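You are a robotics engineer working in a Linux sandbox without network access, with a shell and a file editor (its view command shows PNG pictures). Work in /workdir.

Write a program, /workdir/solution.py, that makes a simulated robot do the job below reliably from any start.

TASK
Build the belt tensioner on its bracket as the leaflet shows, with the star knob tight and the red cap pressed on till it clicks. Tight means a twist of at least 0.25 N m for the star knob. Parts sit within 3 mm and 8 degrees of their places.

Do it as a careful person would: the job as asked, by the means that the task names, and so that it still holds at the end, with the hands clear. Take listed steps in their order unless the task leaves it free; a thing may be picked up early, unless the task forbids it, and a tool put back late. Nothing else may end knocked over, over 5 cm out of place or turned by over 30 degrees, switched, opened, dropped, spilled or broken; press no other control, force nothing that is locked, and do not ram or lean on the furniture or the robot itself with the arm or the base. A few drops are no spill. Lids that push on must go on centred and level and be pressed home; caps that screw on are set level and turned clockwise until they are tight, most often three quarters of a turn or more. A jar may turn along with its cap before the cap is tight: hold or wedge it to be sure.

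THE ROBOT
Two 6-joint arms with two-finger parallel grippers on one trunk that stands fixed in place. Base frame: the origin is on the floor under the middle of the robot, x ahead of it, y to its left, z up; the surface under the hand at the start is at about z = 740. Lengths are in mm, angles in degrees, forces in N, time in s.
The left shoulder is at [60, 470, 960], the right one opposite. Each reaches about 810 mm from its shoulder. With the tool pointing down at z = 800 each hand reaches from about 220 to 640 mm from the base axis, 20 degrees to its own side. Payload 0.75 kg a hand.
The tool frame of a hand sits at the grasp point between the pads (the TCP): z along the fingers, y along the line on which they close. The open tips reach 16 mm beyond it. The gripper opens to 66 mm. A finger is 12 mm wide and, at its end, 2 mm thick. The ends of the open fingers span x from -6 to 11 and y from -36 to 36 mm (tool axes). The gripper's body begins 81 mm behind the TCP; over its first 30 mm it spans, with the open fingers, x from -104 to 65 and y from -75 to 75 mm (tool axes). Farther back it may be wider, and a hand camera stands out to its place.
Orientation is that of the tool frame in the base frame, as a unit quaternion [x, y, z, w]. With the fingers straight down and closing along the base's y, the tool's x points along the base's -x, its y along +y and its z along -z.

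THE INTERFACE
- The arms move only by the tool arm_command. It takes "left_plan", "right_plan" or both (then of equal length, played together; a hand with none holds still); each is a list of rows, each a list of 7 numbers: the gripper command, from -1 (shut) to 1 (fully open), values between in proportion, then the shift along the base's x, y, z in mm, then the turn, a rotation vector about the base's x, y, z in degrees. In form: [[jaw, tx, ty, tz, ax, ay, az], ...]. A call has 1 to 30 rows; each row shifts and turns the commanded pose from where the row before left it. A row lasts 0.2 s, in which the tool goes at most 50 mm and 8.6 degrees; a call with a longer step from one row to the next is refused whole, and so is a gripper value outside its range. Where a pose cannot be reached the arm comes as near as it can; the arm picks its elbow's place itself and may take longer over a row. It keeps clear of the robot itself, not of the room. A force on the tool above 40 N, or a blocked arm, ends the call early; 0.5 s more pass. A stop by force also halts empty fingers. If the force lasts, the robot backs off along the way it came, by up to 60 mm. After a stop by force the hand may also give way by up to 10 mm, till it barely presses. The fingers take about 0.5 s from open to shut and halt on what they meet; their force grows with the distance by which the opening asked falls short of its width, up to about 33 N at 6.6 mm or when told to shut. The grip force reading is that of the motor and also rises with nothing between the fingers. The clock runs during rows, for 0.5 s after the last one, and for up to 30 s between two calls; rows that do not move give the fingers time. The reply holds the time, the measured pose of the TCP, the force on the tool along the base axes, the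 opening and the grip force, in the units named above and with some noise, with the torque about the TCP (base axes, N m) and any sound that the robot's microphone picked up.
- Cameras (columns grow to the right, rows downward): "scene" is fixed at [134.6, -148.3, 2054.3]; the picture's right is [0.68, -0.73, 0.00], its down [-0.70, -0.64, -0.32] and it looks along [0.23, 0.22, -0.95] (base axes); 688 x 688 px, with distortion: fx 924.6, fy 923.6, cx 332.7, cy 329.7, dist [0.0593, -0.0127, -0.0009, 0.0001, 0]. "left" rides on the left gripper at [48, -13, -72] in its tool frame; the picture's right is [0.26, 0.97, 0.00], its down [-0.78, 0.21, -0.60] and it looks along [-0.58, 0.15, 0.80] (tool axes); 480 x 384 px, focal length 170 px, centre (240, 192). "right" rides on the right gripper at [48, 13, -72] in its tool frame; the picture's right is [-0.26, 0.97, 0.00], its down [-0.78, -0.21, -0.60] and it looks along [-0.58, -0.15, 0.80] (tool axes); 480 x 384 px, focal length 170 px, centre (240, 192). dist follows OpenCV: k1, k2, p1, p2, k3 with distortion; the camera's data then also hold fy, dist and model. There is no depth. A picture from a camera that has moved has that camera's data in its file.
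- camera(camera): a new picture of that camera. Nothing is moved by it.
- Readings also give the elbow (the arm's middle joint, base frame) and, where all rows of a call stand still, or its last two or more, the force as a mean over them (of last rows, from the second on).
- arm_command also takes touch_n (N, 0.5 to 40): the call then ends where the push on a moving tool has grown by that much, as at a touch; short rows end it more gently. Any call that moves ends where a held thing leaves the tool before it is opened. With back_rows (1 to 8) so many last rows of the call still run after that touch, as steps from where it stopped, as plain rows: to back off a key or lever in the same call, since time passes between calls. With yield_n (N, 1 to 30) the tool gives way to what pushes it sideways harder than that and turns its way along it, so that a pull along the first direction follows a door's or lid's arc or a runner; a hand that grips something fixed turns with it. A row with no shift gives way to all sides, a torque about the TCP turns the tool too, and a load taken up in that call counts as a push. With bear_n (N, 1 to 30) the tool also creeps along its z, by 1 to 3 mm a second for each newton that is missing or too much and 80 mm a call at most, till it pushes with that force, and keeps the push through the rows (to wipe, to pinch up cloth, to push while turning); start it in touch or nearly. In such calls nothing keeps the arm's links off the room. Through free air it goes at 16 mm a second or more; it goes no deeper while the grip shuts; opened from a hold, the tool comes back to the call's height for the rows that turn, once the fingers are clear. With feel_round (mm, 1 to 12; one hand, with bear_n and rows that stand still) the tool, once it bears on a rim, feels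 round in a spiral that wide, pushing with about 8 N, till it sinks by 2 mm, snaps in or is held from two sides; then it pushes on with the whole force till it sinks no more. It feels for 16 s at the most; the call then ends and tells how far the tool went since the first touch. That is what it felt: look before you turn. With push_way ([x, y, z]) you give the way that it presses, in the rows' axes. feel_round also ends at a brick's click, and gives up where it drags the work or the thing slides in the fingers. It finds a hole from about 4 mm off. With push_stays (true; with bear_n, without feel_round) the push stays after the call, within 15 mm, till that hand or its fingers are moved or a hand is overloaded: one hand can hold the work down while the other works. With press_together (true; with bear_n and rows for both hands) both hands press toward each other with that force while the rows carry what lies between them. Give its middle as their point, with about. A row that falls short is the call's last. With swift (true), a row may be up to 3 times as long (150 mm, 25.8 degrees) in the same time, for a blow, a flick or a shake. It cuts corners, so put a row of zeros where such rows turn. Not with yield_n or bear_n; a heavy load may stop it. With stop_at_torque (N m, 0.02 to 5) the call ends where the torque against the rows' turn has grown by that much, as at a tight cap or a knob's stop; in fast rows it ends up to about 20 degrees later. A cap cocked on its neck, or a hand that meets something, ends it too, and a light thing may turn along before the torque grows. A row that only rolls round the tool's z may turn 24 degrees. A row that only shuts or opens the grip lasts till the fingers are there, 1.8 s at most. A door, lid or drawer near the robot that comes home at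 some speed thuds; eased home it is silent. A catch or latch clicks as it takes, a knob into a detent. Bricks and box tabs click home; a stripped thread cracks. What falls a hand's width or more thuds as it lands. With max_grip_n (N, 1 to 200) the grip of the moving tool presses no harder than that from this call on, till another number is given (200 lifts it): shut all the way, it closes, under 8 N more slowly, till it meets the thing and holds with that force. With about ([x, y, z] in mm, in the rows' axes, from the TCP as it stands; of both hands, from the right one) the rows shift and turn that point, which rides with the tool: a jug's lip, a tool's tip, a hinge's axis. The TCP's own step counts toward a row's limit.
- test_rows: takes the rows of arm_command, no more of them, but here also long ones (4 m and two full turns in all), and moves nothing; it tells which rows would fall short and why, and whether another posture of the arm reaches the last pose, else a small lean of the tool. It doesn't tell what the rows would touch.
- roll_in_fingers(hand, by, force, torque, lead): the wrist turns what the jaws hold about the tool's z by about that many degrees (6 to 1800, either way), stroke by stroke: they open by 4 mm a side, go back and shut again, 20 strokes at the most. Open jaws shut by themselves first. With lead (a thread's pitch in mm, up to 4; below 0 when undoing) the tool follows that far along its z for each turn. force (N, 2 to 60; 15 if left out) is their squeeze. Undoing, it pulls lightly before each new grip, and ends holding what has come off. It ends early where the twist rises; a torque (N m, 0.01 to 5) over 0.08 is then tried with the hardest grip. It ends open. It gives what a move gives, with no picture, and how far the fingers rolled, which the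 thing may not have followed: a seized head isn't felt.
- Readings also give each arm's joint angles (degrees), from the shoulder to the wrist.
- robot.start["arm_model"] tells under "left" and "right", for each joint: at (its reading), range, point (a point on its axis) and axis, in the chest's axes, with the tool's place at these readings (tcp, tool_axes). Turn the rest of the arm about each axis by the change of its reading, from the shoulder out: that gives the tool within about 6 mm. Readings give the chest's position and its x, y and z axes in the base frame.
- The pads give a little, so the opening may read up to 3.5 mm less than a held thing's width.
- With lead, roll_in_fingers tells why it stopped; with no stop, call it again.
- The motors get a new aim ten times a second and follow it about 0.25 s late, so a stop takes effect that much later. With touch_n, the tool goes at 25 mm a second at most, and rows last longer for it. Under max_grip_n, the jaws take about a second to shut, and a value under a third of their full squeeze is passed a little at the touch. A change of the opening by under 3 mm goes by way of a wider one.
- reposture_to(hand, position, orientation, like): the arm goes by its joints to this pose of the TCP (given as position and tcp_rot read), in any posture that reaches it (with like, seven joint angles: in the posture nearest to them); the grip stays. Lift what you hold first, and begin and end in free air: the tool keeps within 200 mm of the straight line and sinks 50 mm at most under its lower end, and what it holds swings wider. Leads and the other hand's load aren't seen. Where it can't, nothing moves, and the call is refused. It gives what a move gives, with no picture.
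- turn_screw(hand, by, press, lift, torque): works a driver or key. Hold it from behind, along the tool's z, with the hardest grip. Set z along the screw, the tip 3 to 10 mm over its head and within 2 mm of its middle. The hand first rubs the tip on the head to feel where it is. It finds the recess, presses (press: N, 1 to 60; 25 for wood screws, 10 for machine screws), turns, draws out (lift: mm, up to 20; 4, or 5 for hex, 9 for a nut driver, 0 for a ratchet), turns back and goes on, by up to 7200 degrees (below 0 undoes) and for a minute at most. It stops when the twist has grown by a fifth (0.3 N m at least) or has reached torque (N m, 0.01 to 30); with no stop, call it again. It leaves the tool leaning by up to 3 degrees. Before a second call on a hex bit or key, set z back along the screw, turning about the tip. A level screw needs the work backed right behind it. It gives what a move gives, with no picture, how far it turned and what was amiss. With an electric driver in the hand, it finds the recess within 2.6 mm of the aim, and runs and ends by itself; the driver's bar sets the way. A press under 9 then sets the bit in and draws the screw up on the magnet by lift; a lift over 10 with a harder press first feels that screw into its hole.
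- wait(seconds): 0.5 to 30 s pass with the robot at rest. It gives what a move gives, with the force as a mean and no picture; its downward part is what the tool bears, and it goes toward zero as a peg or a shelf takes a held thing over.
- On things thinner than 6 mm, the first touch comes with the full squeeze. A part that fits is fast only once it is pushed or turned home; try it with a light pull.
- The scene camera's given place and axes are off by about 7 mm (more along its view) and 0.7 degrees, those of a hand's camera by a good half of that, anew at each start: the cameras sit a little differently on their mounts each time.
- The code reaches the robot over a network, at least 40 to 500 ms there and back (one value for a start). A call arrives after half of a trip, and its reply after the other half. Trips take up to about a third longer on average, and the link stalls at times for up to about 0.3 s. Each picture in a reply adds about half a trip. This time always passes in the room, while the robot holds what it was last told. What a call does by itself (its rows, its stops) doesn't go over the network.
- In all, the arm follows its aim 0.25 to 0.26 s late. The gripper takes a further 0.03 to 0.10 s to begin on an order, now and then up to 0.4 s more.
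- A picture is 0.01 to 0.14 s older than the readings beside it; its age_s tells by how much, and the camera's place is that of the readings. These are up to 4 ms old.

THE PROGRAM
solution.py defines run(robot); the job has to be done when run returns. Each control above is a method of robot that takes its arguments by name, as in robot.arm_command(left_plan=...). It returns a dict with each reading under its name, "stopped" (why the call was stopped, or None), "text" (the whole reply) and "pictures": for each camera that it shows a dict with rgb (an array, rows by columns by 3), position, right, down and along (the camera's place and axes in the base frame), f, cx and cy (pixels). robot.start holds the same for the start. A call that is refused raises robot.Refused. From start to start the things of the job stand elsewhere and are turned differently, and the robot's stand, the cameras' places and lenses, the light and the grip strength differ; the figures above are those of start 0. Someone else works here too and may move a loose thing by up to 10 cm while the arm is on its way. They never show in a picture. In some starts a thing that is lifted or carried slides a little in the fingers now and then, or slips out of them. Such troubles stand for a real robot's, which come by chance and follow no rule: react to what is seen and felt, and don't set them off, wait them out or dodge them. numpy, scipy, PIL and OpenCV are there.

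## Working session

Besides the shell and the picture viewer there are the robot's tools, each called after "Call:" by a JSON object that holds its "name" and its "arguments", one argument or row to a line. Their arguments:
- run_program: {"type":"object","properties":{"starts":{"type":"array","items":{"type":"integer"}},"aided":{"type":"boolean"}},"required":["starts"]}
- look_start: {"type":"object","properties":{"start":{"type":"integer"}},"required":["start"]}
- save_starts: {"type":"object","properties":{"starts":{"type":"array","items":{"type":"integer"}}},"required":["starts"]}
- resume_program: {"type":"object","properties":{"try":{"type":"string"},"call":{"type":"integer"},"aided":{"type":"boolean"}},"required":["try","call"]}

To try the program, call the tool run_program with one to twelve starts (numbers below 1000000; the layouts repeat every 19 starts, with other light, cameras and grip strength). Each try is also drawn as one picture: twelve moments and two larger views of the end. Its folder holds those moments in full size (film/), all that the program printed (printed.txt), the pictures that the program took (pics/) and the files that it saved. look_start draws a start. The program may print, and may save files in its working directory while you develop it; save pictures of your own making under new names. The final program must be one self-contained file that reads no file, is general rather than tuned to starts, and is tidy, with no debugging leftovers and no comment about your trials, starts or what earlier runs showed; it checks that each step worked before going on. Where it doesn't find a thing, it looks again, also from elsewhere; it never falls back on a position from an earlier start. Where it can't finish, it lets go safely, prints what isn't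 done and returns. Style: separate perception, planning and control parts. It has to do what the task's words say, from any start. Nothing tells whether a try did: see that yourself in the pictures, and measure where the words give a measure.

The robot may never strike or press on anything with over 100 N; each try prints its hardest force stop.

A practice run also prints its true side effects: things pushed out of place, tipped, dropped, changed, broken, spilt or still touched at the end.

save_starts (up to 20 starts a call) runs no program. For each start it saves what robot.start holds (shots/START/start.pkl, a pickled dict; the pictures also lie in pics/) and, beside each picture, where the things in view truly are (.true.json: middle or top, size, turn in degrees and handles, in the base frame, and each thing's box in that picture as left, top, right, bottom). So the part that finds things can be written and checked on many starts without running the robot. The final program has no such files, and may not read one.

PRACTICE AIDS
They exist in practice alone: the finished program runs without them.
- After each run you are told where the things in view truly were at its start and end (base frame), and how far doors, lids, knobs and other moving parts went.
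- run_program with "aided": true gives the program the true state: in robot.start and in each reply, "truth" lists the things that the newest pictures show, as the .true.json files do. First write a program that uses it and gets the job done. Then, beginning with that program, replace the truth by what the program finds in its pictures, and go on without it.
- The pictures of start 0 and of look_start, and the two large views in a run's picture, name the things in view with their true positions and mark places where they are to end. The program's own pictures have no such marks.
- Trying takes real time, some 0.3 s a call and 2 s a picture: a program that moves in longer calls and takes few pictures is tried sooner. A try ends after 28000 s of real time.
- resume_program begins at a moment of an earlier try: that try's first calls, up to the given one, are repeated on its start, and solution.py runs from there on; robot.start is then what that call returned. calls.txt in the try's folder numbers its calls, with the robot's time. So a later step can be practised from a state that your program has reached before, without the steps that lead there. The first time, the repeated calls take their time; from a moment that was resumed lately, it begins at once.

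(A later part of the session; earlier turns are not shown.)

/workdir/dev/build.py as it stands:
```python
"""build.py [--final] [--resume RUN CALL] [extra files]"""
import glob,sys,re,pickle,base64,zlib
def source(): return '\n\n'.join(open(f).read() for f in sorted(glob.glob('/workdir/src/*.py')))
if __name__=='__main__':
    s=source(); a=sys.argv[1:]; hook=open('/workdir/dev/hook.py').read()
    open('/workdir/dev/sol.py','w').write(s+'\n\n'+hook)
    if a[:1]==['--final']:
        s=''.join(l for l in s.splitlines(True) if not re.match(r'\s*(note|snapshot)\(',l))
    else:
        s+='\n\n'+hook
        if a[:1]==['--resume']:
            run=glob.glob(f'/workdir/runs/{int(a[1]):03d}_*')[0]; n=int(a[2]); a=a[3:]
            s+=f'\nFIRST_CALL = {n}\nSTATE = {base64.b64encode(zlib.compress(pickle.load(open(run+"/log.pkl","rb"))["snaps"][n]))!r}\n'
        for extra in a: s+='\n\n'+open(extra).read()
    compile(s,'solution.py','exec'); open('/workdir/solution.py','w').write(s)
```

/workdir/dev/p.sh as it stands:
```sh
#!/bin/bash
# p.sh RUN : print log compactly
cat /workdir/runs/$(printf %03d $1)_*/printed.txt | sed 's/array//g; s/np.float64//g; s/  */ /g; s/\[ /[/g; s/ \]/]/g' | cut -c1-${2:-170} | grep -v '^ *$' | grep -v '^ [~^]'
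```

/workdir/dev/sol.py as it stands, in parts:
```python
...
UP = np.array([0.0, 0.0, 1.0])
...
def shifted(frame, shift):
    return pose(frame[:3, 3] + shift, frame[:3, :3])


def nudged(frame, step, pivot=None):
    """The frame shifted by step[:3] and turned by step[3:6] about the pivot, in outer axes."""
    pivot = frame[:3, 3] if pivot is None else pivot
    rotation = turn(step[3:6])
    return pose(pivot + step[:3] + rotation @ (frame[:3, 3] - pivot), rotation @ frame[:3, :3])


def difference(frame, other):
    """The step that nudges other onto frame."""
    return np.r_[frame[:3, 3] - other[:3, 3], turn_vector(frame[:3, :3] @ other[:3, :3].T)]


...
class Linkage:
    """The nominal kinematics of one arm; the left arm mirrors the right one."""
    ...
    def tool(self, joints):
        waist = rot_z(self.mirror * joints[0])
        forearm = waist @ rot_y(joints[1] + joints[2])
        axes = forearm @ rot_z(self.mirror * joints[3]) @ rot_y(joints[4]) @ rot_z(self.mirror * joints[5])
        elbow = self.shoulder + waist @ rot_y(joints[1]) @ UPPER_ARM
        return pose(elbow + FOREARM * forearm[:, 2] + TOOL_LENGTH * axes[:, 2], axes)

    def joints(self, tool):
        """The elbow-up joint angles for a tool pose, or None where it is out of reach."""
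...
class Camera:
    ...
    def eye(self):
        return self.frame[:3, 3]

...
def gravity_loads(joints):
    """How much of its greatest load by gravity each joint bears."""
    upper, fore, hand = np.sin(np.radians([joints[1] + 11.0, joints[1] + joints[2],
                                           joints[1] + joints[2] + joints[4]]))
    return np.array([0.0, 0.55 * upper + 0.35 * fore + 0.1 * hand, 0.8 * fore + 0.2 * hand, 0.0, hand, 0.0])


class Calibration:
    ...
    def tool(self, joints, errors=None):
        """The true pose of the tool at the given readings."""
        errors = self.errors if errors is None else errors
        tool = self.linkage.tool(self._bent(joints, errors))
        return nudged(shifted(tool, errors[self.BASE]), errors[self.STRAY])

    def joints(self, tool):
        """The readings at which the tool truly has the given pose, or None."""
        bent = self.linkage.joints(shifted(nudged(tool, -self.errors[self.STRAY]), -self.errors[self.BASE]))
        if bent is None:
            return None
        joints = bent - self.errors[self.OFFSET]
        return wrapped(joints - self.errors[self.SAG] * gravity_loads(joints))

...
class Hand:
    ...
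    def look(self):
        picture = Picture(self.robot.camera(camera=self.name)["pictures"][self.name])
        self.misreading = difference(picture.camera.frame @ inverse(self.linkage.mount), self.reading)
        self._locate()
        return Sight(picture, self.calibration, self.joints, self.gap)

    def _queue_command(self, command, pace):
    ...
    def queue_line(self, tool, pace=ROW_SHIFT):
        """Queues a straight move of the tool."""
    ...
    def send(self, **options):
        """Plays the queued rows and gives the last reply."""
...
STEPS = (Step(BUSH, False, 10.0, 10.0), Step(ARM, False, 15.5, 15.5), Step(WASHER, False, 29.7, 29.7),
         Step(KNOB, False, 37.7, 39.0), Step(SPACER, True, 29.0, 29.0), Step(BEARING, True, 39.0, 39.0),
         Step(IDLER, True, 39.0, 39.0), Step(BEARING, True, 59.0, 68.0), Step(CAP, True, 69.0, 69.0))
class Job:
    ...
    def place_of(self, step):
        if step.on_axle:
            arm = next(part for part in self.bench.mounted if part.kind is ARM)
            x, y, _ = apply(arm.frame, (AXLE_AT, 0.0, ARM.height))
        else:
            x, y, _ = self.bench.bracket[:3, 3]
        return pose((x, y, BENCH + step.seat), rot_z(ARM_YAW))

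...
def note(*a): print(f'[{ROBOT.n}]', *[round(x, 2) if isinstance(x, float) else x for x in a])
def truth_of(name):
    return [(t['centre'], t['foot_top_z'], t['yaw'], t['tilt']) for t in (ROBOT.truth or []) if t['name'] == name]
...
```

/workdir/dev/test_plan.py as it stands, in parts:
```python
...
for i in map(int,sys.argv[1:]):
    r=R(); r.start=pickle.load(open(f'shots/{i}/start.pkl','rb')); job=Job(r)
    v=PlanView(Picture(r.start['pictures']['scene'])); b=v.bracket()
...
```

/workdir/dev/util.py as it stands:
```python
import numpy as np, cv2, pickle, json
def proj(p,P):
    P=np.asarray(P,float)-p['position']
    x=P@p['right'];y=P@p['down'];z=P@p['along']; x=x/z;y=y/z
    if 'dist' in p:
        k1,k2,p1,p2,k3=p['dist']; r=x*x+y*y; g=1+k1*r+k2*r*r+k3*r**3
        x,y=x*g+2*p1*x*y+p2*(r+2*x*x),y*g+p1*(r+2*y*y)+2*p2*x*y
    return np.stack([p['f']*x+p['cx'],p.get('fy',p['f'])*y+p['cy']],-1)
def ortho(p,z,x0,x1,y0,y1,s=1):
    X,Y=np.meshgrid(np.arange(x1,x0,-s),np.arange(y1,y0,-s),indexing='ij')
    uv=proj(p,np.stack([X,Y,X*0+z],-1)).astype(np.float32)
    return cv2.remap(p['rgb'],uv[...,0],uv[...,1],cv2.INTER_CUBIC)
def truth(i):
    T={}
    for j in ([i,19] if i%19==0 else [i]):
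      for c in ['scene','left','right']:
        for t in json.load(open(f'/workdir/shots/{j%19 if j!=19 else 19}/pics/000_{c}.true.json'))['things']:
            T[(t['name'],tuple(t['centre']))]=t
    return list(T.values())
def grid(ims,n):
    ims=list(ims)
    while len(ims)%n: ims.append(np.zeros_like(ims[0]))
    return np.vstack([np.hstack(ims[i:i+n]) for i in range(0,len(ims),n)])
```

```bash
cd /workdir && dev/p.sh 23 200
```

```text
[285] plan sealed bearing right 27 240 [520.6 3.45 799.] 0.21
[287] locate sealed bearing 124 124 (([447.34, -106.34, 739.43]), ([0.46, -1.97, -0.57, 0.01, -0.01, 0.])) [([519.0, 5.0, 785.0], [780.0, 790.0], 10.0, 0), ([446.0, -105.0, 745.0], [740.0, 750.0], -38
[287] plan sealed bearing right 27 240 [520.6 3.45 799.] 0.22
[289] locate sealed bearing 122 124 (([447.35, -106.65, 739.65]), ([0.01, -0.3 , 0.22, 0.02, 0.01, -0.])) [([519.0, 5.0, 785.0], [780.0, 790.0], 10.0, 0), ([446.0, -105.0, 745.0], [740.0, 750.0], -38.
[293] at grip [-1.01 1.91 2.35 0.25 -0.04 0.6]
[294] closed 30.4 33.0 [-1.25 1.42 2.51 0.17 -0.04 0.47]
[296] hold 106 112 [0.04 2.51 -0.87 0.96 -0.5 -0.] [0.1 0.13 0.31 1.56 1.46 0.01]
== call 296 real 28s: held
[298] 30.4 [447.27 -112.73 800.5] [([519.0, 5.0, 785.0], [780.0, 790.0], 10.0, 0), ([446.0, -111.0, 806.0], [801.0, 811.0], -39.0, 1)]
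[298] hold 106 112 [-0.02 0.15 -0.16 0.8 0.04 0.] [0.1 0.13 0.29 1.57 1.48 0.01]
[298] in hand [1.78 -0.17 17.85]
[300] 30.4 [446.84 -122.98 827.14] [([519.0, 5.0, 785.0], [780.0, 790.0], 10.0, 0), ([445.0, -121.0, 833.0], [827.0, 839.0], -40.0, 2)]
[300] hold 105 112 [0.05 0.14 -0.12 0.95 -0.15 0.] [0.1 0.13 0.29 1.6 1.5 0.01]
[300] in hand [1.77 -0.23 17.98]
[302] 30.4 [469.96 -90.78 844.91] [([519.0, 5.0, 785.0], [780.0, 790.0], 10.0, 0), ([468.0, -90.0, 851.0], [845.0, 857.0], -38.0, 2)]
[302] hold 106 112 [0.05 0.13 0.01 0.73 -0.26 0.] [0.1 0.12 0.28 1.62 1.52 0.01]
[302] in hand [1.81 -0.28 17.99]
[304] 30.4 [490.07 -61.26 864.77] [([519.0, 5.0, 785.0], [780.0, 790.0], 10.0, 0), ([488.0, -60.0, 871.0], [865.0, 877.0], -34.0, 2)]
[304] hold 102 111 [0.16 0.14 0.25 0.76 -0.94 0.] [0.1 0.12 0.29 1.64 1.55 0.01]
[304] in hand [2.01 -0.31 17.82]
[306] 30.4 [505.1 -34.68 885.76] [([519.0, 5.0, 785.0], [780.0, 790.0], 10.0, 0), ([504.0, -33.0, 892.0], [886.0, 897.0], -29.0, 1)]
[306] hold 101 112 [-0.03 0.07 -0.14 0.5 0.02 0.] [0.11 0.12 0.29 1.63 1.57 0.01]
[306] in hand [1.93 -0.35 17.93]
[308] 30.4 [510.09 -9.91 905.51] [([519.0, 5.0, 785.0], [780.0, 790.0], 10.0, 0), ([509.0, -9.0, 912.0], [907.0, 917.0], -23.0, 1)]
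[308] hold 97 112 [-0.02 0.02 -0.03 0.32 0.1 0.] [0.12 0.12 0.29 1.63 1.58 0.01]
[308] in hand [1.9 -0.35 17.96]
[310] 30.4 [520.44 5.03 838.02] [([519.0, 5.0, 785.0], [780.0, 790.0], 10.0, 0), ([519.0, 6.0, 844.0], [839.0, 850.0], -22.0, 1)]
[310] hold 94 111 [-0.31 0.17 -0.29 0.68 1.64 0.] [0.13 0.13 0.3 1.75 1.72 0.01]
[310] in hand [1.7 -0.53 18.18]
[312] bracket True 146 146 [-0.04 -0.09 -0.09 -0.04 0.04 -0.02]
[312] hold 95 112 [-0.04 0.01 -0.27 0.06 0.36 -0.] [0.12 0.12 0.3 1.74 1.73 0.01]
[312] arm 47 47 [-0.18 -0.21 0.04 0.01 0. 0.24]
[314] bracket True 137 137 [0.04 0.16 0.24 0.05 -0.01 0.]
[314] hold 101 112 [-0.13 -0.09 0.01 -0.47 0.62 -0.] [0.12 0.12 0.29 1.71 1.7 0.01]
[314] arm 46 46 [0.14 -0.01 0.03 -0. 0. -0.13]
[314] off [2.74 -0.24 25.54 -0.47 0.36 -0.36]
== call 314 real 76s: aligned
[315] down 22.54 [0.26 0.01 20.03 -0.44 0.48 -0.13] [8.6, 10.4, -1.0]
[316] down 12.03 [-0.68 1.17 13.71 -0.26 0.19 -0.01] [0.2, -0.9, 2.8]
[317] down 4.5 [-0.72 0.4 7.94 -0.39 0.29 -0.09] [-1.6, -1.2, 5.0]
== call 317 real 94s: down
[320] seated 108 124 [-0.34 0.28 0.17 0.43 -0.26 -0.] [([519.0, 5.0, 785.0], [780.0, 790.0], 11.0, 0), ([519.0, 5.0, 805.0], [800.0, 810.0], -25.0, 0)]
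== call 320 real 108s: retaining cap
[320] plan retaining cap right 27 300 [520.75 3.22 809.] 0.1
[322] locate retaining cap 56 56 (([434.49, 38.71, 739.27]), ([-1.26, -2.18, -0.73, 0. , -0. , 0.])) [([433.0, 41.0, 747.0], [740.0, 755.0], 54.0, 0)]
[322] plan retaining cap right 27 300 [520.75 3.22 809.] 0.1
[324] locate retaining cap 56 56 (([434.43, 38.62, 738.19]), ([-0.06, -0.09, -1.08, -0.04, -0.05, 0.])) [([433.0, 41.0, 747.0], [740.0, 755.0], 54.0, 0)]
[328] at grip [-2.27 0.95 -0.77 0.1 0.04 0.17]
[329] closed 25.0 33.3 [-1.43 -0.63 -0.3 -0.19 0.34 -0.03]
[331] hold 37 38 [-0.59 2.65 -1.93 0.49 0.8 -0.] [0.19 0.19 0.92 1.52 1.82 0.01]
[333] bracket True 139 139 [0.17 0.07 -0.04 0.02 0. 0.02]
[333] hold 39 39 [-0.21 0.15 -1.63 -0.35 0.85 0.] [0.18 0.21 0.94 1.84 1.84 0.01]
[333] arm 43 43 [-0.02 -0.15 0.02 0. 0. 0.04]
[335] bracket True 134 134 [0.05 0.23 0.02 0.03 0.02 -0.]
[335] hold 39 39 [-0.21 -0.04 -0.49 -0.38 0.81 0.] [0.18 0.22 0.94 1.88 1.89 0.01]
[335] arm 43 43 [-0.07 -0.02 0.03 0. 0. 0.12]
[335] off [0.23 1.47 15.92 -0.26 0.77 -0.04]
== call 335 real 151s: aligned
[336] down 12.92 [-0.79 0.8 12.44 -0.47 0.72 -0.1] [1.7, 2.5, 1.2]
[337] down 9.44 [-0.78 1.12 10.08 -0.39 0.74 0.02] [1.1, 1.3, 2.0]
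[338] down 2.08 [-0.65 0.99 2.98 -0.36 0.64 -0.02] [0.5, 1.0, 1.9]
[339] down -4.5 [-0.84 0.89 -3.29 -0.28 0.66 0.08] [0.1, 1.7, 2.8]
[340] bracket True 139 139 [-0.03 -0.01 -0. -0.03 0.02 0.01]
[340] hold 38 40 [-0.09 0.11 -0.03 -0.27 0.22 0.] [0.18 0.22 0.94 1.86 1.9 0.01]
[340] arm 41 42 [0.03 0.11 0.06 -0. 0. -0.03]
[340] [([519.0, 5.0, 819.0], [811.0, 828.0], 55.0, 2)]
Traceback (most recent call last):
 File "solution.py", line 1454, in run
 globals().get('experiment', Job.run)(JOB)
 File "solution.py", line 1478, in experiment
 job.run()
 File "solution.py", line 1405, in run
 self.seat(hand, step, goal)
 File "solution.py", line 1351, in seat
 raise Trouble('stop')
<run_path>.Trouble: stop
== call 340 real 168s: end
```

```bash
cd /workdir && cat > dev/x3.py <<'EOF'
def experiment(job):
    hand=job.hands[1]
    base=hand.tool; aim=hand.calibration.tool(hand.aim)
    for d in (3,6,10,14,18,22,26,30):
        hand.queue_line(shifted(aim,-d*UP),2); r=hand.send()
        hand.look()
        note(d,difference(hand.tool,base),r['right_force'],hand.gap,truth_of('retaining cap'))
        if 'click' in r['text']: print(r['text'][-600:]); print(list(r)); break
    for d2 in (4,8):
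        hand.queue_line(shifted(aim,-(d+d2)*UP),2); r=hand.send()
        hand.look()
        note(d,difference(hand.tool,base),r['right_force'],hand.gap,truth_of('retaining cap'))
    for d in (0,-6,-12):
        hand.queue_line(shifted(aim,-d*UP),2); r=hand.send()
        hand.look()
        note(d,difference(hand.tool,base),r['right_force'],hand.gap,truth_of('retaining cap'))
EOF
python3 dev/build.py --resume 23 340 dev/x3.py; python3 dev/show.py 23 322 324 331 335 340 320 z=5 half=50 n=3
```

```text
(no output)
```

Call:
{"name": "resume_program", "arguments": {
  "try": "023_start10",
  "call": 340,
  "aided": true
}}

```text
start 10: the program ran to its end; ended at 751 s after 26 calls; force stops 2, the hardest at 42 N; side effects: tn cap is still touched; picture: runs/024_start10/film.png
truly, at the start (base frame, mm): flanged bush middle [637.0, 107.0, 750.0], turned 45.0 degrees; tensioner arm middle [576.0, 263.0, 771.0], turned -52.0 degrees; clamp washer middle [376.0, 118.0, 744.0], turned 156.0 degrees; axle spacer middle [444.0, -13.0, 745.0], turned -83.0 degrees; sealed bearing middle [349.0, -54.0, 745.0], turned -8.0 degrees; flanged idler middle [597.0, -97.0, 755.0], turned 65.0 degrees; sealed bearing middle [446.0, -105.0, 745.0], turned -38.0 degrees; star knob middle [469.0, 398.0, 752.0], turned -66.0 degrees; retaining cap middle [433.0, 41.0, 747.0], turned 54.0 degrees
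truly, at the end (base frame, mm): tensioner arm middle [520.0, 51.0, 787.0], turned -90.0 degrees; clamp washer middle [520.0, 95.0, 774.0], turned 145.0 degrees; flanged idler middle [520.0, 6.0, 795.0], turned 83.0 degrees; sealed bearing middle [520.0, 6.0, 805.0], turned -24.0 degrees; star knob middle [520.0, 95.0, 789.0], turned 112.0 degrees; retaining cap middle [518.0, 2.0, 831.0], turned 61.0 degrees; leaflet middle [828.0, -81.0, 873.0], turned -96.0 degrees
```

```bash
cd /workdir && dev/p.sh 24 400
```

```text
[342] 3 [0.22 0.36 -0.1 0.11 -0.07 -0.03] [-1.9, -0.9, 5.5] 24.8 [([519.0, 6.0, 819.0], [811.0, 827.0], 55.0, 2)]
[344] 6 [0.28 0.45 -0.51 0.16 -0.11 -0.08] [-5.1, -4.9, 7.6] 24.8 [([519.0, 6.0, 819.0], [811.0, 827.0], 55.0, 2)]
 ! 345 arm_command {'heard': 'snap'}
[346] 10 [0.56 0.28 -1.82 0.3 -0.16 -0.33] [-9.3, -8.5, 12.2] 24.8 [([519.0, 5.0, 818.0], [810.0, 825.0], 55.0, 0)]
[348] 14 [1.11 0.31 -2.16 0.39 -0.4 -0.35] [-7.6, -6.4, 16.0] 24.8 [([520.0, 5.0, 818.0], [810.0, 825.0], 55.0, 0)]
[350] 18 [2.08 0.4 -1.97 0.52 -0.58 -0.41] [-12.8, -12.8, 19.8] 24.8 [([520.0, 5.0, 818.0], [810.0, 825.0], 56.0, 0)]
[352] 22 [2.72 0.63 -2.49 0.69 -0.8 -0.49] [-10.9, -12.2, 21.1] 24.8 [([521.0, 5.0, 818.0], [810.0, 825.0], 56.0, 0)]
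[354] 26 [3.75 0.89 -2.4 0.87 -1.02 -0.55] [-15.7, -14.5, 23.1] 24.8 [([521.0, 5.0, 818.0], [810.0, 825.0], 57.0, 0)]
[356] 30 [3.96 1.11 -2.61 1.02 -1.16 -0.65] [-18.0, -17.8, 26.3] 24.8 [([521.0, 6.0, 818.0], [810.0, 825.0], 58.0, 0)]
 ! 357 arm_command {'stopped': 'stopped in row 3 (right hand): the force on the tool passed its limit at 40 N (the readings are from after the stop); the commanded pose is now the measured one', 'heard': 'pop', 'stops so far': '1, the hardest at 40 N', 'stopped in row 3 (right hand)': 'the force on the tool passed its limit at 40 N (the readings are from after the stop); the commanded pose is now 
[358] 30 [3.78 1.43 -2.16 0.88 -1.18 -0.67] [-0.5, -1.2, 5.0] 24.8 [([522.0, 6.0, 818.0], [811.0, 826.0], 58.0, 0)]
 ! 359 arm_command {'stopped': 'stopped in row 18 (right hand): the force on the tool passed its limit at 42 N (the readings are from after the stop); the commanded pose is now the measured one', 'stops so far': '2, the hardest at 42 N', 'stopped in row 18 (right hand)': 'the force on the tool passed its limit at 42 N (the readings are from after the stop); the commanded pose is now the measured o
[360] 30 [4.48 1.85 -2.15 1.12 -1.44 -0.63] [-2.1, -1.6, 4.4] 24.8 [([522.0, 6.0, 818.0], [810.0, 826.0], 60.0, 2)]
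 ! 361 arm_command {'stops so far': '2, the hardest at 42 N'}
[362] 0 [3.06 0.4 0.44 0.88 -0.97 0.33] [13.5, 15.3, -8.1] 24.7 [([521.0, 5.0, 821.0], [812.0, 829.0], 61.0, 3)]
 ! 363 arm_command {'stops so far': '2, the hardest at 42 N'}
[364] -6 [2.54 0.2 1.8 0.85 -0.6 0.24] [14.4, 15.3, -10.2] 24.7 [([520.0, 5.0, 822.0], [814.0, 830.0], 61.0, 3)]
 ! 365 arm_command {'stops so far': '2, the hardest at 42 N'}
[366] -12 [0.57 -2.34 10.8 0.3 -0.03 0.] [7.9, 10.3, -3.9] 24.7 [([518.0, 2.0, 831.0], [823.0, 839.0], 61.0, 2)]
== call 366 real 154s: end
```

View /workdir/view/a.png

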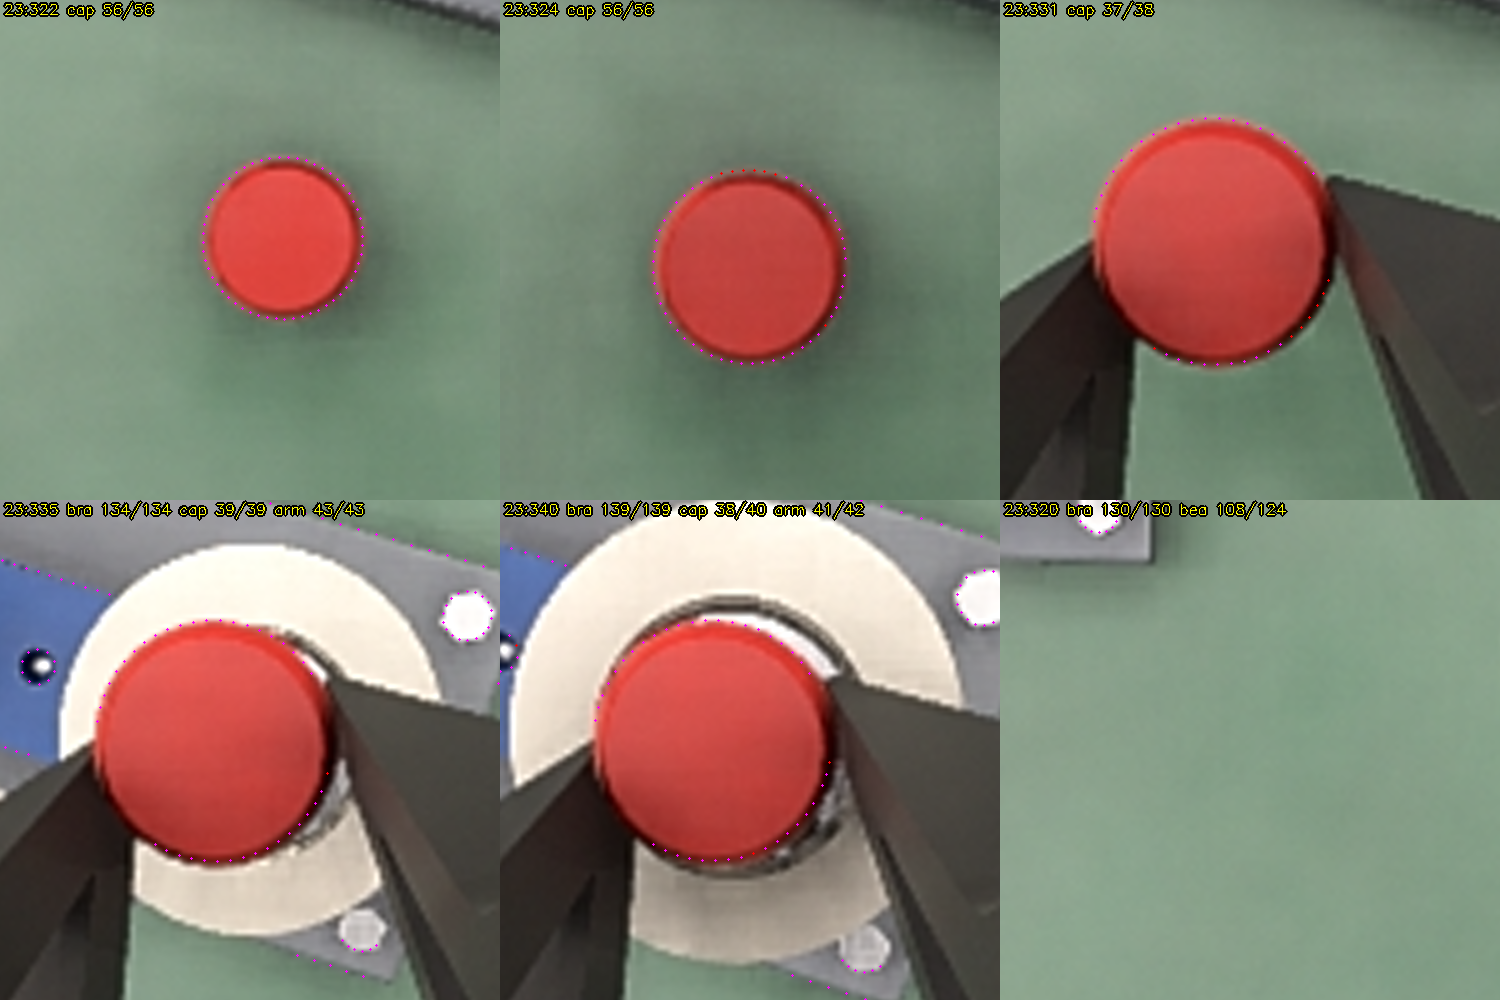

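```bash
cd /workdir && cat > dev/an9.py <<'EOF'
import sys,glob; sys.path.insert(0,'/workdir/dev')
from sol import *
def jac(link,j):
    t=link.tool(j); J=np.array([difference(link.tool(j+s),t)/.01 for s in .01*np.eye(6)]).T
    J[:3]*=180/np.pi/1000; return J
def load(runs):
    out=[]
    for run in runs:
      for d in glob.glob(f'runs/{run:03d}_*'):
        L=pickle.load(open(d+'/log.pkl','rb')); prev={}
        for n,name,k,o,H in L['log']:
            if name!='arm_command' or not H: continue
            for h in ('left','right'):
                if h+'_plan' not in k: continue
                link=Linkage((60,470 if h=='left' else -470,960))
                j=np.delete(o[h+'_joint angles'],2)
                tau=-jac(link,j).T@np.r_[o[h+'_force'],o[h+'_moment']]
                r=dict(run=run,n=n,h=h,j=j,tau=tau,cmd=H[h]['command'],aim=H[h]['aim'],drag=H[h]['drag'],press=H[h]['pressing'],rows=np.array(k[h+'_plan']),stop=o['stopped'],F=np.array(o[h+'_force']),prev=prev.get(h),link=link,gap=o[h+'_finger_gap'])
                prev[h]=r if len(r['rows'])<30 and not r['stop'] else None
                if prev[h] is not None: out.append(r)
    return out
if __name__=='__main__':
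    R=load([9,10,11,12,13,15,16,18,19,20,21,22,23,24]); P=[r for r in R if r['prev']]
    print(len(R),len(P))
    for i in range(6):
        X=np.array([[r['tau'][i]-r['prev']['tau'][i],gravity_loads(r['j'])[i]-gravity_loads(r['prev']['j'])[i]] for r in P]); y=np.array([(r['cmd']-r['j']-r['prev']['cmd']+r['prev']['j'])[i] for r in P])
        small=np.array([abs(r['j']-r['prev']['j']).max()<8 for r in P])
        c=np.linalg.lstsq(X[small,:1],y[small],rcond=None)[0]; c2=(y[small]@y[small])/(y[small]@X[small,0])
        cc=np.linalg.lstsq(X,y,rcond=None)[0]
        print(i,'deg/Nm',c,round(c2,2),'res',np.std(y[small]-X[small,:1]@c).round(3),'sd',y[small].std().round(3),'all',cc,np.std((y-X@cc)[~small]).round(3))
    for r in R:
        if r['run']==23 and r['prev'] and r['n']<330: print(r['n'],len(r['rows']),'dj',r['j']-r['prev']['j'],'tau',r['tau'],'miss',r['j']-r['aim'])
EOF
python3 dev/an9.py
```

```text
473 442
0 deg/Nm [0.03] 1.18 res 0.121 sd 0.123 all [0.13 0.  ] 0.258
1 deg/Nm [0.16] 0.95 res 0.562 sd 0.623 all [0.13 2.58] 0.976
2 deg/Nm [0.12] 0.5 res 0.42 sd 0.481 all [ 0.14 -3.64] 0.563
3 deg/Nm [0.05] 39.39 res 0.257 sd 0.257 all [0.58 0.  ] 0.67
4 deg/Nm [0.07] 1.05 res 0.363 sd 0.374 all [0.07 0.95] 0.554
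5 deg/Nm [1.52] 28.56 res 0.349 sd 0.358 all [6.28 0.  ] 0.877
288 2 dj [ 0.   3.4  0.5 -2.3 -4.1  3. ] tau [-0.06  1.39  0.97  0.08  0.14 -0.06] miss [ 0.28  0.07 -0.4   0.4   0.16 -0.19]
290 5 dj [-0.4  2.2  0.4 -2.7 -1.8  2.5] tau [ 0.52  0.9   0.22  0.05 -0.32 -0.06] miss [-0.1  -0.03  0.13  0.03  0.18 -0.29]
291 2 dj [ 0.   0.2 -0.3  0.2  0.1 -0.1] tau [ 0.3   0.33 -2.08 -0.16 -1.01  0.05] miss [-0.1   0.17 -0.17  0.23  0.28 -0.39]
292 2 dj [ 0.3  0.   0.  -1.3 -0.5  1.7] tau [-0.1  -0.34  1.65  0.13  0.82 -0.04] miss [ 0.2   0.17 -0.17 -1.07 -0.22  1.31]
293 2 dj [ 0.  -0.5  0.3  1.5  0.1 -2. ] tau [-1.26 -1.24  1.42  0.01  1.35  0.05] miss [ 0.2  -0.33  0.13  0.43 -0.12 -0.69]
294 2 dj [ 0.  -0.1  0.1 -0.1  0.   0.1] tau [-0.51  1.6   2.95  0.25  1.26 -0.05] miss [ 0.1  -0.08  0.07 -0.16  0.16  0.24]
295 6 dj [-0.1 -4.1  0.   4.2  3.7 -4.4] tau [-0.53 -1.82  0.95  0.04  1.13  0.03] miss [ 0.1  -0.03  0.05  0.16 -0.06 -0.05]
297 2 dj [-0.1 -4.   0.9  0.8  3.1 -0.7] tau [-0.28 -1.01  1.4   0.15  1.19  0.04] miss [-0.05  0.07 -0.39  0.76  0.29 -0.76]
299 2 dj [ 0.  -4.1  1.5 -1.   2.6  0.7] tau [-0.31 -0.73  1.59  0.1   1.28 -0.02] miss [-0.05 -0.03 -0.09 -0.24  0.09 -0.06]
301 2 dj [  0.1   4.4 -11.9   5.5   6.5  -9. ] tau [-0.08 -0.08 -1.7  -0.18 -0.99  0.03] miss [ 0.18 -0.15  0.45  0.18 -0.01  0.06]
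303 2 dj [ -0.1   4.5 -12.4   4.7   6.4  -9.3] tau [ 0.65 -0.47 -1.91 -0.03 -1.26  0.02] miss [ 0.22 -0.16  0.48 -0.2  -0.22 -0.12]
305 1 dj [ -0.4   4.5 -12.5   5.2   6.5  -9. ] tau [ 0.07 -0.79 -2.41 -0.18 -1.66  0.05] miss [-0.05 -0.18  0.42 -0.07 -0.32  0.01]
307 1 dj [  0.    4.3 -12.1   4.9   6.4  -9. ] tau [ 0.01 -1.3  -2.94 -0.1  -2.26  0.04] miss [ 0.09 -0.39  0.75 -0.25 -0.52  0.13]
309 3 dj [-0.1  8.5 -3.5  0.6 -4.6 -0.5] tau [ 0.27 -1.13 -2.7  -0.15 -2.31 -0.03] miss [-0.01  0.11 -0.35  0.35  0.48 -0.37]
311 2 dj [ 1.3  3.1 -6.2 -4.6  6.   0.7] tau [ 0.87 -1.44 -2.84 -0.12 -2.42 -0.03] miss [-0.09 -0.11  0.27  0.09 -0.   -0.13]
313 4 dj [ 0.1  1.1  0.3 -1.1 -1.8  1.2] tau [ 0.15  0.96  0.7   0.1   0.18 -0.03] miss [-0.06  0.68 -1.37 -0.31  0.59  0.25]
315 3 dj [ 0.2 -0.1  1.3 -0.1 -1.   0.3] tau [-0.68  0.77  2.48 -0.07  2.28 -0.02] miss [ 0.11  0.14 -0.1   0.07  0.05 -0.1 ]
316 5 dj [ 0.1  0.   1.2 -0.4 -1.6  0.5] tau [ 0.52  1.57  0.71  0.2  -0.13  0.01] miss [ 0.2  -0.46  0.27 -0.1  -0.16 -0.06]
317 4 dj [ 0.   0.3  0.5 -0.2 -0.6  0.4] tau [-0.09  2.73  1.09  0.07 -0.33 -0.06] miss [ 0.26 -0.59  0.15 -0.15  0.26  0.08]
318 11 dj [ 0.  -2.3 -1.6  0.6  3.3 -1.4] tau [-0.97 -0.57  1.61 -0.11  2.19  0.03] miss [ 0.08 -0.49  0.37 -0.23 -0.38  0.05]
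319 6 dj [  0.2 -20.5  35.4   0.4  -8.7  19.1] tau [-0.25  0.29  2.81  0.31  1.91  0.04] miss [ 0.17  0.58 -1.53  0.11  1.22 -0.29]
321 6 dj [  7.5  15.8 -15.3  -2.2  -7.1  -4.6] tau [ 0.19 -0.42 -2.04 -0.2  -1.61 -0.03] miss [ 0.32 -0.25  0.52 -0.17 -0.15  0.23]
323 2 dj [-0.4  2.7  0.1 -0.6 -2.8  0.9] tau [ 0.35  1.56  0.87  0.13  0.07 -0.03] miss [-0.07  0.23 -0.8   0.37  0.53 -0.44]
325 5 dj [ 0.   2.4  0.6 -1.7 -2.6  1.9] tau [ 0.01  0.5  -0.88 -0.14 -0.94 -0.05] miss [-0.07  0.06  0.04 -0.47  0.13  0.33]
326 2 dj [ 0.   0.2 -0.5  0.5  0.2 -0.7] tau [ 0.2   1.52 -0.71  0.14 -1.08  0.06] miss [-0.07  0.26 -0.46  0.03  0.33 -0.37]
327 2 dj [ 0.3  0.   0.   0.1 -0.1  0.3] tau [0.81 0.92 0.4  0.23 0.04 0.01] miss [ 0.23  0.26 -0.46  0.13  0.23 -0.07]
328 2 dj [ 0.  -0.1  0.3  0.1 -0.1 -0.1] tau [-0.49 -0.77  0.7  -0.03  0.88  0.03] miss [ 0.23  0.16 -0.16  0.23  0.13 -0.17]
329 2 dj [-0.2 -0.1 -0.1  0.4  0.6 -0.3] tau [-0.35  0.79  1.46  0.1   0.85  0.03] miss [-0.17  0.13 -0.58  0.64  1.03 -0.61]
```

```bash
cd /workdir && cat dev/test_plan.py dev/test_scene.py; python3 - <<'EOF'
import sys; sys.path.insert(0,'dev')
from util import *
ims=[]
for i in range(19):
    T=truth(i)
    print(i,[(t['name'],t['centre'],t['size'],t['yaw']) for t in T if t['name'] not in ('flanged bush','tensioner arm','clamp washer','axle spacer','sealed bearing','flanged idler','star knob','retaining cap')])
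    p=pickle.load(open(f'shots/{i}/start.pkl','rb'))['pictures']['scene']
    im=ortho(p,740,150,950,-560,720,3.2)[:,:,::-1].copy(); cv2.putText(im,str(i),(3,14),0,.5,(0,255,255)); ims.append(im)
cv2.imwrite('view/a.png',grid(ims,4))
EOF
```

```text
import sys,time; sys.path.insert(0,'/workdir/dev')
import sol
from sol import *
from util import *
class R: pass
KN={k.name:k for k in EDGES_OF}
for i in map(int,sys.argv[1:]):
    r=R(); r.start=pickle.load(open(f'shots/{i}/start.pkl','rb')); job=Job(r)
    v=PlanView(Picture(r.start['pictures']['scene'])); b=v.bracket()
    if b is None: print(i,'no bracket'); continue
    P=v.parts(b); T=truth(i)
    for t in T:
        F=pose(t['centre'][:2]+[740],rot_z(t['yaw'])); k=KN[t['name']]
        job.bench.loose.append(Part(k,F@pose((-44.5 if k is ARM else 0,0,0))))
    d=np.median([p.position-q.position for p in P for q in job.bench.loose if q.kind is p.kind and length(p.position-q.position)<50],axis=0)
    job.bench.bracket=shifted(b,-d); print(i,job.bench.bracket[:3,3],end=' ')
    for step in STEPS:
        c=[p for p in job.bench.loose if p.kind is step.kind]; G=job.place_of(step)
        if not c: job.bench.mounted.append(Part(step.kind,G)); continue
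        p=c[0]; print('|',step.kind.name.split()[-1][:3],end=' ')
        for n in range(3):
            t=time.time(); tr=plan_transfer(job.hands,job.bench,p,G,step.entry+18-step.seat); t=time.time()-t
            if tr is None: print('NONE',end=' '); break
            for h in job.hands: h.at_work=h is tr.grip.hand
            print(f'{tr.grip.hand.name[0]}{tr.grip.lean}:{tr.cost:.1f}'+(f'({t:.0f}s)' if t>2 else ''),end=' '); p.frame=tr.goal
            if tr.goal[2,3]>741: break
        p.frame=G; job.bench.loose.remove(p); job.bench.mounted.append(p)
    print()
import sys,time; sys.path.insert(0,'/workdir/dev')
from sol import *
from util import *
ims=[]
for i in range(20):
    o=pickle.load(open(f'shots/{i}/start.pkl','rb')); t=time.time(); v=PlanView(Picture(o['pictures']['scene'])); b=v.bracket()
    P=v.parts(b if b is not None else pose((0,0,0))); T=truth(i); vis=[x for x in json.load(open(f'shots/{i}/pics/000_scene.true.json'))['things'] if 'box' in x]
    s=''; used=[]
    for p in P:
        m=[x for x in T if x['name']==p.kind.name and length(p.middle[:2]-x['centre'][:2])<35]
        if m: used.append(m[0]['centre']); s+=' %s%s'%(p.kind.name.split()[-1][:3],np.round(p.middle[:2]-m[0]['centre'][:2]).astype(int).tolist())+('y%d'%wrapped(heading(p.frame[:3,0])-m[0]['yaw']) if p.kind is ARM else '')
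        else: s+=' FALSE:%s%s'%(p.kind.name,np.round(p.middle[:2]))
    print(i,None if b is None else np.round(b[:2,3]),s.replace(', ',','),'MISS',[x['name'].split()[-1] for x in vis if x['centre'] not in used],'%.1f'%(time.time()-t))
    im=np.zeros(v.red.shape+(3,),np.uint8)
    for m,c in((v.green,(0,120,0)),(v.grey,(128,128,128)),(v.white,(255,255,255)),(v.red,(0,0,255)),(v.gold,(0,200,255)),(v.blue,(255,0,0))): im[m]=c
    ims.append(cv2.resize(im[::-1,::-1],None,fx=.45,fy=.45,interpolation=cv2.INTER_AREA))
cv2.imwrite('view/a.png',grid(ims,4))
0 []
1 []
2 []
3 []
4 []
5 []
6 []
7 []
8 []
9 []
10 []
11 []
12 []
13 []
14 []
15 []
16 []
17 []
18 []
```

View /workdir/view/a.png

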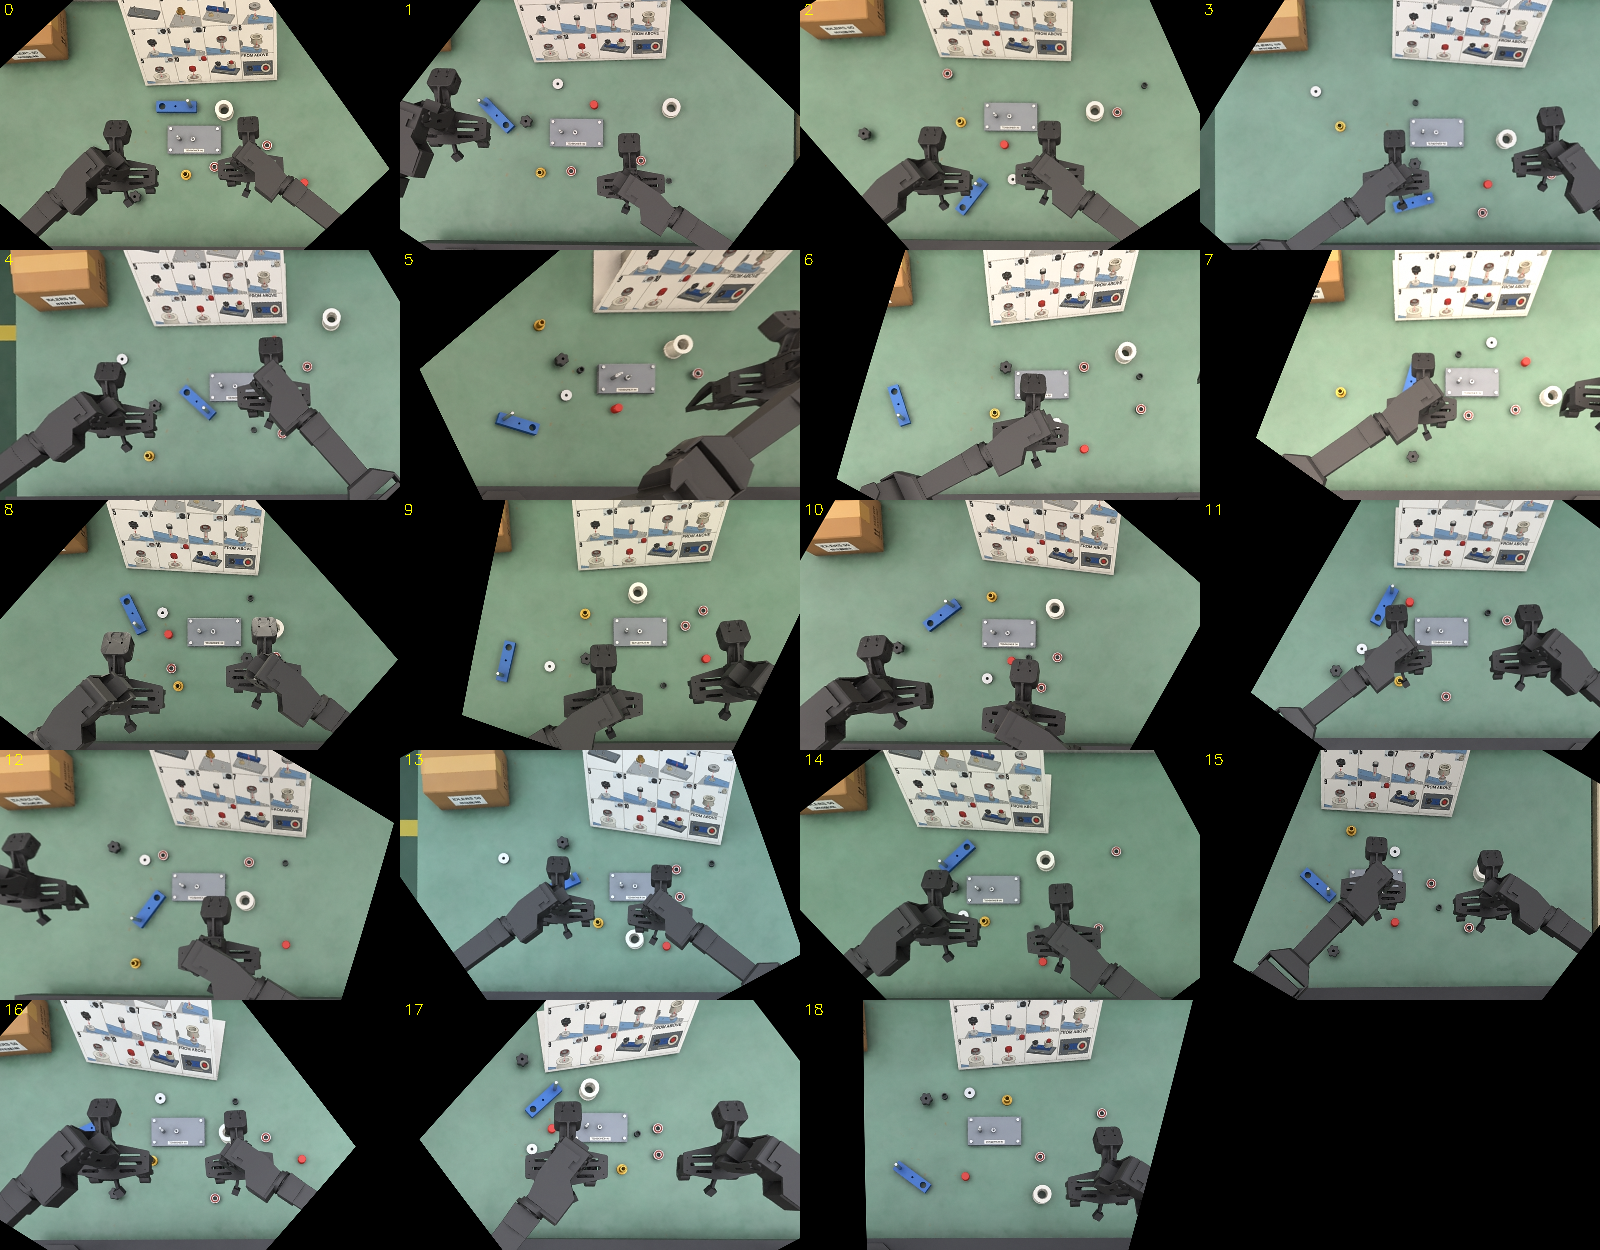

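```bash
cd /workdir && python3 - <<'EOF'
import pickle,glob,numpy as np
for i in (0,5):
    o=pickle.load(open(f'shots/{i}/start.pkl','rb')); print({k:(v if k!='arm_model' else {a:b for a,b in v['left'].items() if a=='range'}) for k,v in o.items() if k not in('pictures','text') and not k.startswith(('left_','right_'))})
for d in sorted(glob.glob('runs/00[2-8]*')):
    t=open(d+'/printed.txt').read()
    for l in t.splitlines():
        if 'reach' in l: print(d,l[:420])
EOF
python3 dev/test_plan.py 0 1 2 3 8 9 16
```

```text
{'stopped': None, 'time_s': 0.0, 'chest position': [0.1, -0.1, 959.9], 'chest axes': [[1.0, -0.0002, 0.0], [0.0002, 1.0, 0.0], [0.0, 0.0, 1.0]], 'arm_model': {'range': [[-175.0, 175.0], [-104.0, 70.0], [0.0, 0.0], [2.0, 178.0], [-175.0, 175.0], [-105.0, 126.0], [-175.0, 175.0]]}}
{'stopped': None, 'time_s': 0.0, 'chest position': [0.1, -0.1, 960.0], 'chest axes': [[1.0, -0.0002, 0.0], [0.0002, 1.0, 0.0], [0.0, 0.0, 1.0]], 'arm_model': {'range': [[-175.0, 175.0], [-104.0, 70.0], [0.0, 0.0], [2.0, 178.0], [-175.0, 175.0], [-105.0, 126.0], [-175.0, 175.0]]}}
0 [519.04 144.83 740.  ] | bus l27:0.1 | arm NONE | was l27:0.2 | kno l27:0.2 | spa l21:0.1 | bea l21:0.1 | idl NONE | bea r36:0.8 | cap r36:0.7 
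1 [519.57 194.34 740.  ] | bus l27:0.2 | arm l27:0.8 | was l27:0.3 | kno l27:0.1 | spa l36:0.7 | bea l27:0.1 | idl r27:1.9(3s) l27:0.4 | bea l27:0.2 | cap l36:4.5 l27:0.1 
2 [568.07  94.04 740.  ] | bus l27:0.1 | arm NONE | was l27:0.2 | kno l27:0.2 | spa r36:0.7 | bea l32:0.6 | idl r36:0.8 | bea r36:0.5 | cap r36:0.3 
3 [519.19  -4.86 740.  ] | bus l27:0.2 | arm r27:0.5 | was l27:0.5 | kno l27:0.2 | spa NONE | bea r27:0.6 | idl r27:0.2 | bea r27:0.3 | cap r27:0.2 
8 [520.14  94.85 740.  ] | bus l27:0.2 | arm l27:1.8(4s) l27:0.2 | was l27:0.1 | kno l27:0.1 | spa r36:3.6 | bea l27:0.6 | idl r27:0.5 | bea r27:0.2 | cap l27:0.5 
9 [519.05  -4.58 740.  ] | bus l27:0.1 | arm l27:2.2(3s) r27:0.4 | was l27:0.6 | kno l27:0.2 | spa r27:0.5 | bea r21:0.1 | idl NONE | bea r21:0.1 | cap r27:0.2 
16 [518.   192.76 740.  ] | bus l27:0.1 | arm l27:0.6 | was l27:0.1 | kno l27:0.2 | spa r-44:4.9 l27:0.4 | bea r27:1.8(2s) l27:0.4 | idl l27:0.1 | bea l27:0.1 | cap r27:1.9(3s) l21:0.4 Traceback (most recent call last):
  File "<stdin>", line 5, in <module>
FileNotFoundError: [Errno 2] No such file or directory: 'runs/002_start5/printed.txt'
```

```bash
cd /workdir && cat > dev/x3.py <<'EOF'
def experiment(job):
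    hand=job.hands[0]; part=hand.held; goal=job.place_of(STEPS[3])
    level = shifted(hand.tool, np.r_[goal[:2, 3], 0.0] - part.position)
    def go(x,y,z,a=0,look=False,pace=3):
        hand.queue_line(shifted(nudged(level,np.r_[0,0,0,0,0,a],goal[:3,3]),np.array([x,y,z])),pace); hand.pressing=True; r=hand.send()
        if look: hand.look()
        note((x,y,z,a),part.position-np.r_[goal[:2,3],0],r['left_force'],truth_of('star knob') if look else '')
    go(0,0,789); go(0,0,778,look=True); go(0,5,778); go(0,-5,778); go(0,0,778); go(0,0,794,look=True)
    go(0,2.5,789); go(0,2.5,778,look=True); go(0,2.5,794)
    go(0,-4,789); go(0,-4,778,look=True); go(0,-4,794)
    go(0,0,790,25); go(0,0,778,25); go(0,0,778,-5,True); go(0,0,794,-5,True); go(0,0,778,-5); go(0,0,778,-35); go(0,0,794,-35,True)
EOF
python3 dev/build.py --resume 13 132 dev/x3.py
```

```text
(no output)
```

Call:
{"name": "resume_program", "arguments": {
  "try": "013_start10",
  "call": 132,
  "aided": true
}}

```text
start 10: the program ran to its end; ended at 277 s after 26 calls; force stops 0; side effects: tn knob is still touched; picture: runs/025_start10/film.png
truly, at the start (base frame, mm): flanged bush middle [637.0, 107.0, 750.0], turned 45.0 degrees; tensioner arm middle [576.0, 263.0, 771.0], turned -52.0 degrees; clamp washer middle [376.0, 118.0, 744.0], turned 156.0 degrees; axle spacer middle [444.0, -13.0, 745.0], turned -83.0 degrees; sealed bearing middle [349.0, -54.0, 745.0], turned -8.0 degrees; flanged idler middle [597.0, -97.0, 755.0], turned 65.0 degrees; sealed bearing middle [446.0, -105.0, 745.0], turned -38.0 degrees; star knob middle [469.0, 398.0, 752.0], turned -66.0 degrees; retaining cap middle [433.0, 41.0, 747.0], turned 54.0 degrees
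truly, at the end (base frame, mm): tensioner arm middle [520.0, 51.0, 787.0], turned -90.0 degrees; clamp washer middle [521.0, 95.0, 774.0], turned 150.0 degrees; axle spacer middle [444.0, -13.0, 745.0], turned -83.0 degrees; sealed bearing middle [349.0, -54.0, 745.0], turned -8.0 degrees; flanged idler middle [597.0, -97.0, 755.0], turned 65.0 degrees; sealed bearing middle [446.0, -105.0, 745.0], turned -38.0 degrees; star knob middle [520.0, 95.0, 794.0], turned -151.0 degrees; retaining cap middle [433.0, 41.0, 747.0], turned 54.0 degrees; leaflet middle [828.0, -81.0, 873.0], turned -96.0 degrees
```

```bash
cd /workdir && dev/p.sh 25 200
```

```text
[133] (0, 0, 789, 0) [2.7 -0.06 790.41] [-1.6, 1.1, 2.4] 
[135] (0, 0, 778, 0) [3.48 0.24 784.34] [-3.7, 4.1, 7.3] [([523.0, 95.0, 795.0], [784.0, 807.0], -114.0, 0)]
[136] (0, 5, 778, 0) [2.29 1.35 784.25] [6.2, -6.6, -1.6] 
[137] (0, -5, 778, 0) [5.63 -1.46 784.14] [-6.2, 7.5, 6.6] 
[138] (0, 0, 778, 0) [4.37 -1.12 784.42] [8.0, -8.0, 0.4] 
[140] (0, 0, 794, 0) [1.56 1.91 792.96] [6.4, -6.0, -3.8] [([521.0, 97.0, 804.0], [792.0, 816.0], -114.0, 1)]
[141] (0, 2.5, 789, 0) [1.19 1.87 789.86] [4.3, -5.9, -2.3] 
[143] (0, 2.5, 778, 0) [1.2 3.36 781.23] [-2.8, 2.4, 4.8] [([522.0, 99.0, 795.0], [783.0, 808.0], -115.0, 2)]
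[144] (0, 2.5, 794, 0) [-0.39 4.9 791.79] [3.1, -3.6, -3.6] 
[145] (0, -4, 789, 0) [1.49 -2.41 789.81] [-6.2, 7.0, 1.6] 
[147] (0, -4, 778, 0) [2.55 -0.12 780.34] [-5.9, 5.6, 5.6] [([520.0, 95.0, 795.0], [783.0, 806.0], -115.0, 0)]
[148] (0, -4, 794, 0) [0.37 -2.63 793.44] [1.9, -0.6, -4.4] 
[149] (0, 0, 790, 25) [1.76 2.56 791.38] [-6.3, 8.5, 1.1] 
[150] (0, 0, 778, 25) [2.54 0.27 781.53] [0.4, -0.6, 2.0] 
[152] (0, 0, 778, -5) [2.34 -0.29 780.44] [9.3, -10.1, -3.1] [([520.0, 95.0, 794.0], [783.0, 806.0], -121.0, 0)]
[154] (0, 0, 794, -5) [1.33 0.08 781.25] [21.1, -16.7, -22.2] [([520.0, 95.0, 794.0], [783.0, 806.0], -122.0, 0)]
[155] (0, 0, 778, -5) [1.69 -0.15 781.2] [1.9, -2.5, 6.2] 
[156] (0, 0, 778, -35) [1.38 -0.84 781.12] [8.5, -8.2, -3.6] 
[158] (0, 0, 794, -35) [0.27 -0.35 781.86] [20.4, -16.1, -19.9] [([520.0, 95.0, 794.0], [783.0, 806.0], -151.0, 0)]
== call 158 real 81s: end
```

```bash
cd /workdir && cat > dev/x3.py <<'EOF'
def experiment(job):
    hand=job.hands[0]
    hand.queue_line(shifted(hand.tool,90*UP)); hand.send()
    c0=hand.command.copy(); j0=hand.joints.copy()
    step=np.array([.06,.25,.15,.2,.2,.2])
    for k in list(range(1,13))+list(range(11,-5,-1))+list(range(-3,9))+[8,8,8]:
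        hand._queue_command(c0+k*step,46); r=hand.send()
        print(k,'cmd',k*step,'j',hand.joints-j0,'e',k*step-hand.joints+j0,r['left_force'])
EOF
python3 dev/build.py --resume 13 132 dev/x3.py
```

```text
(no output)
```

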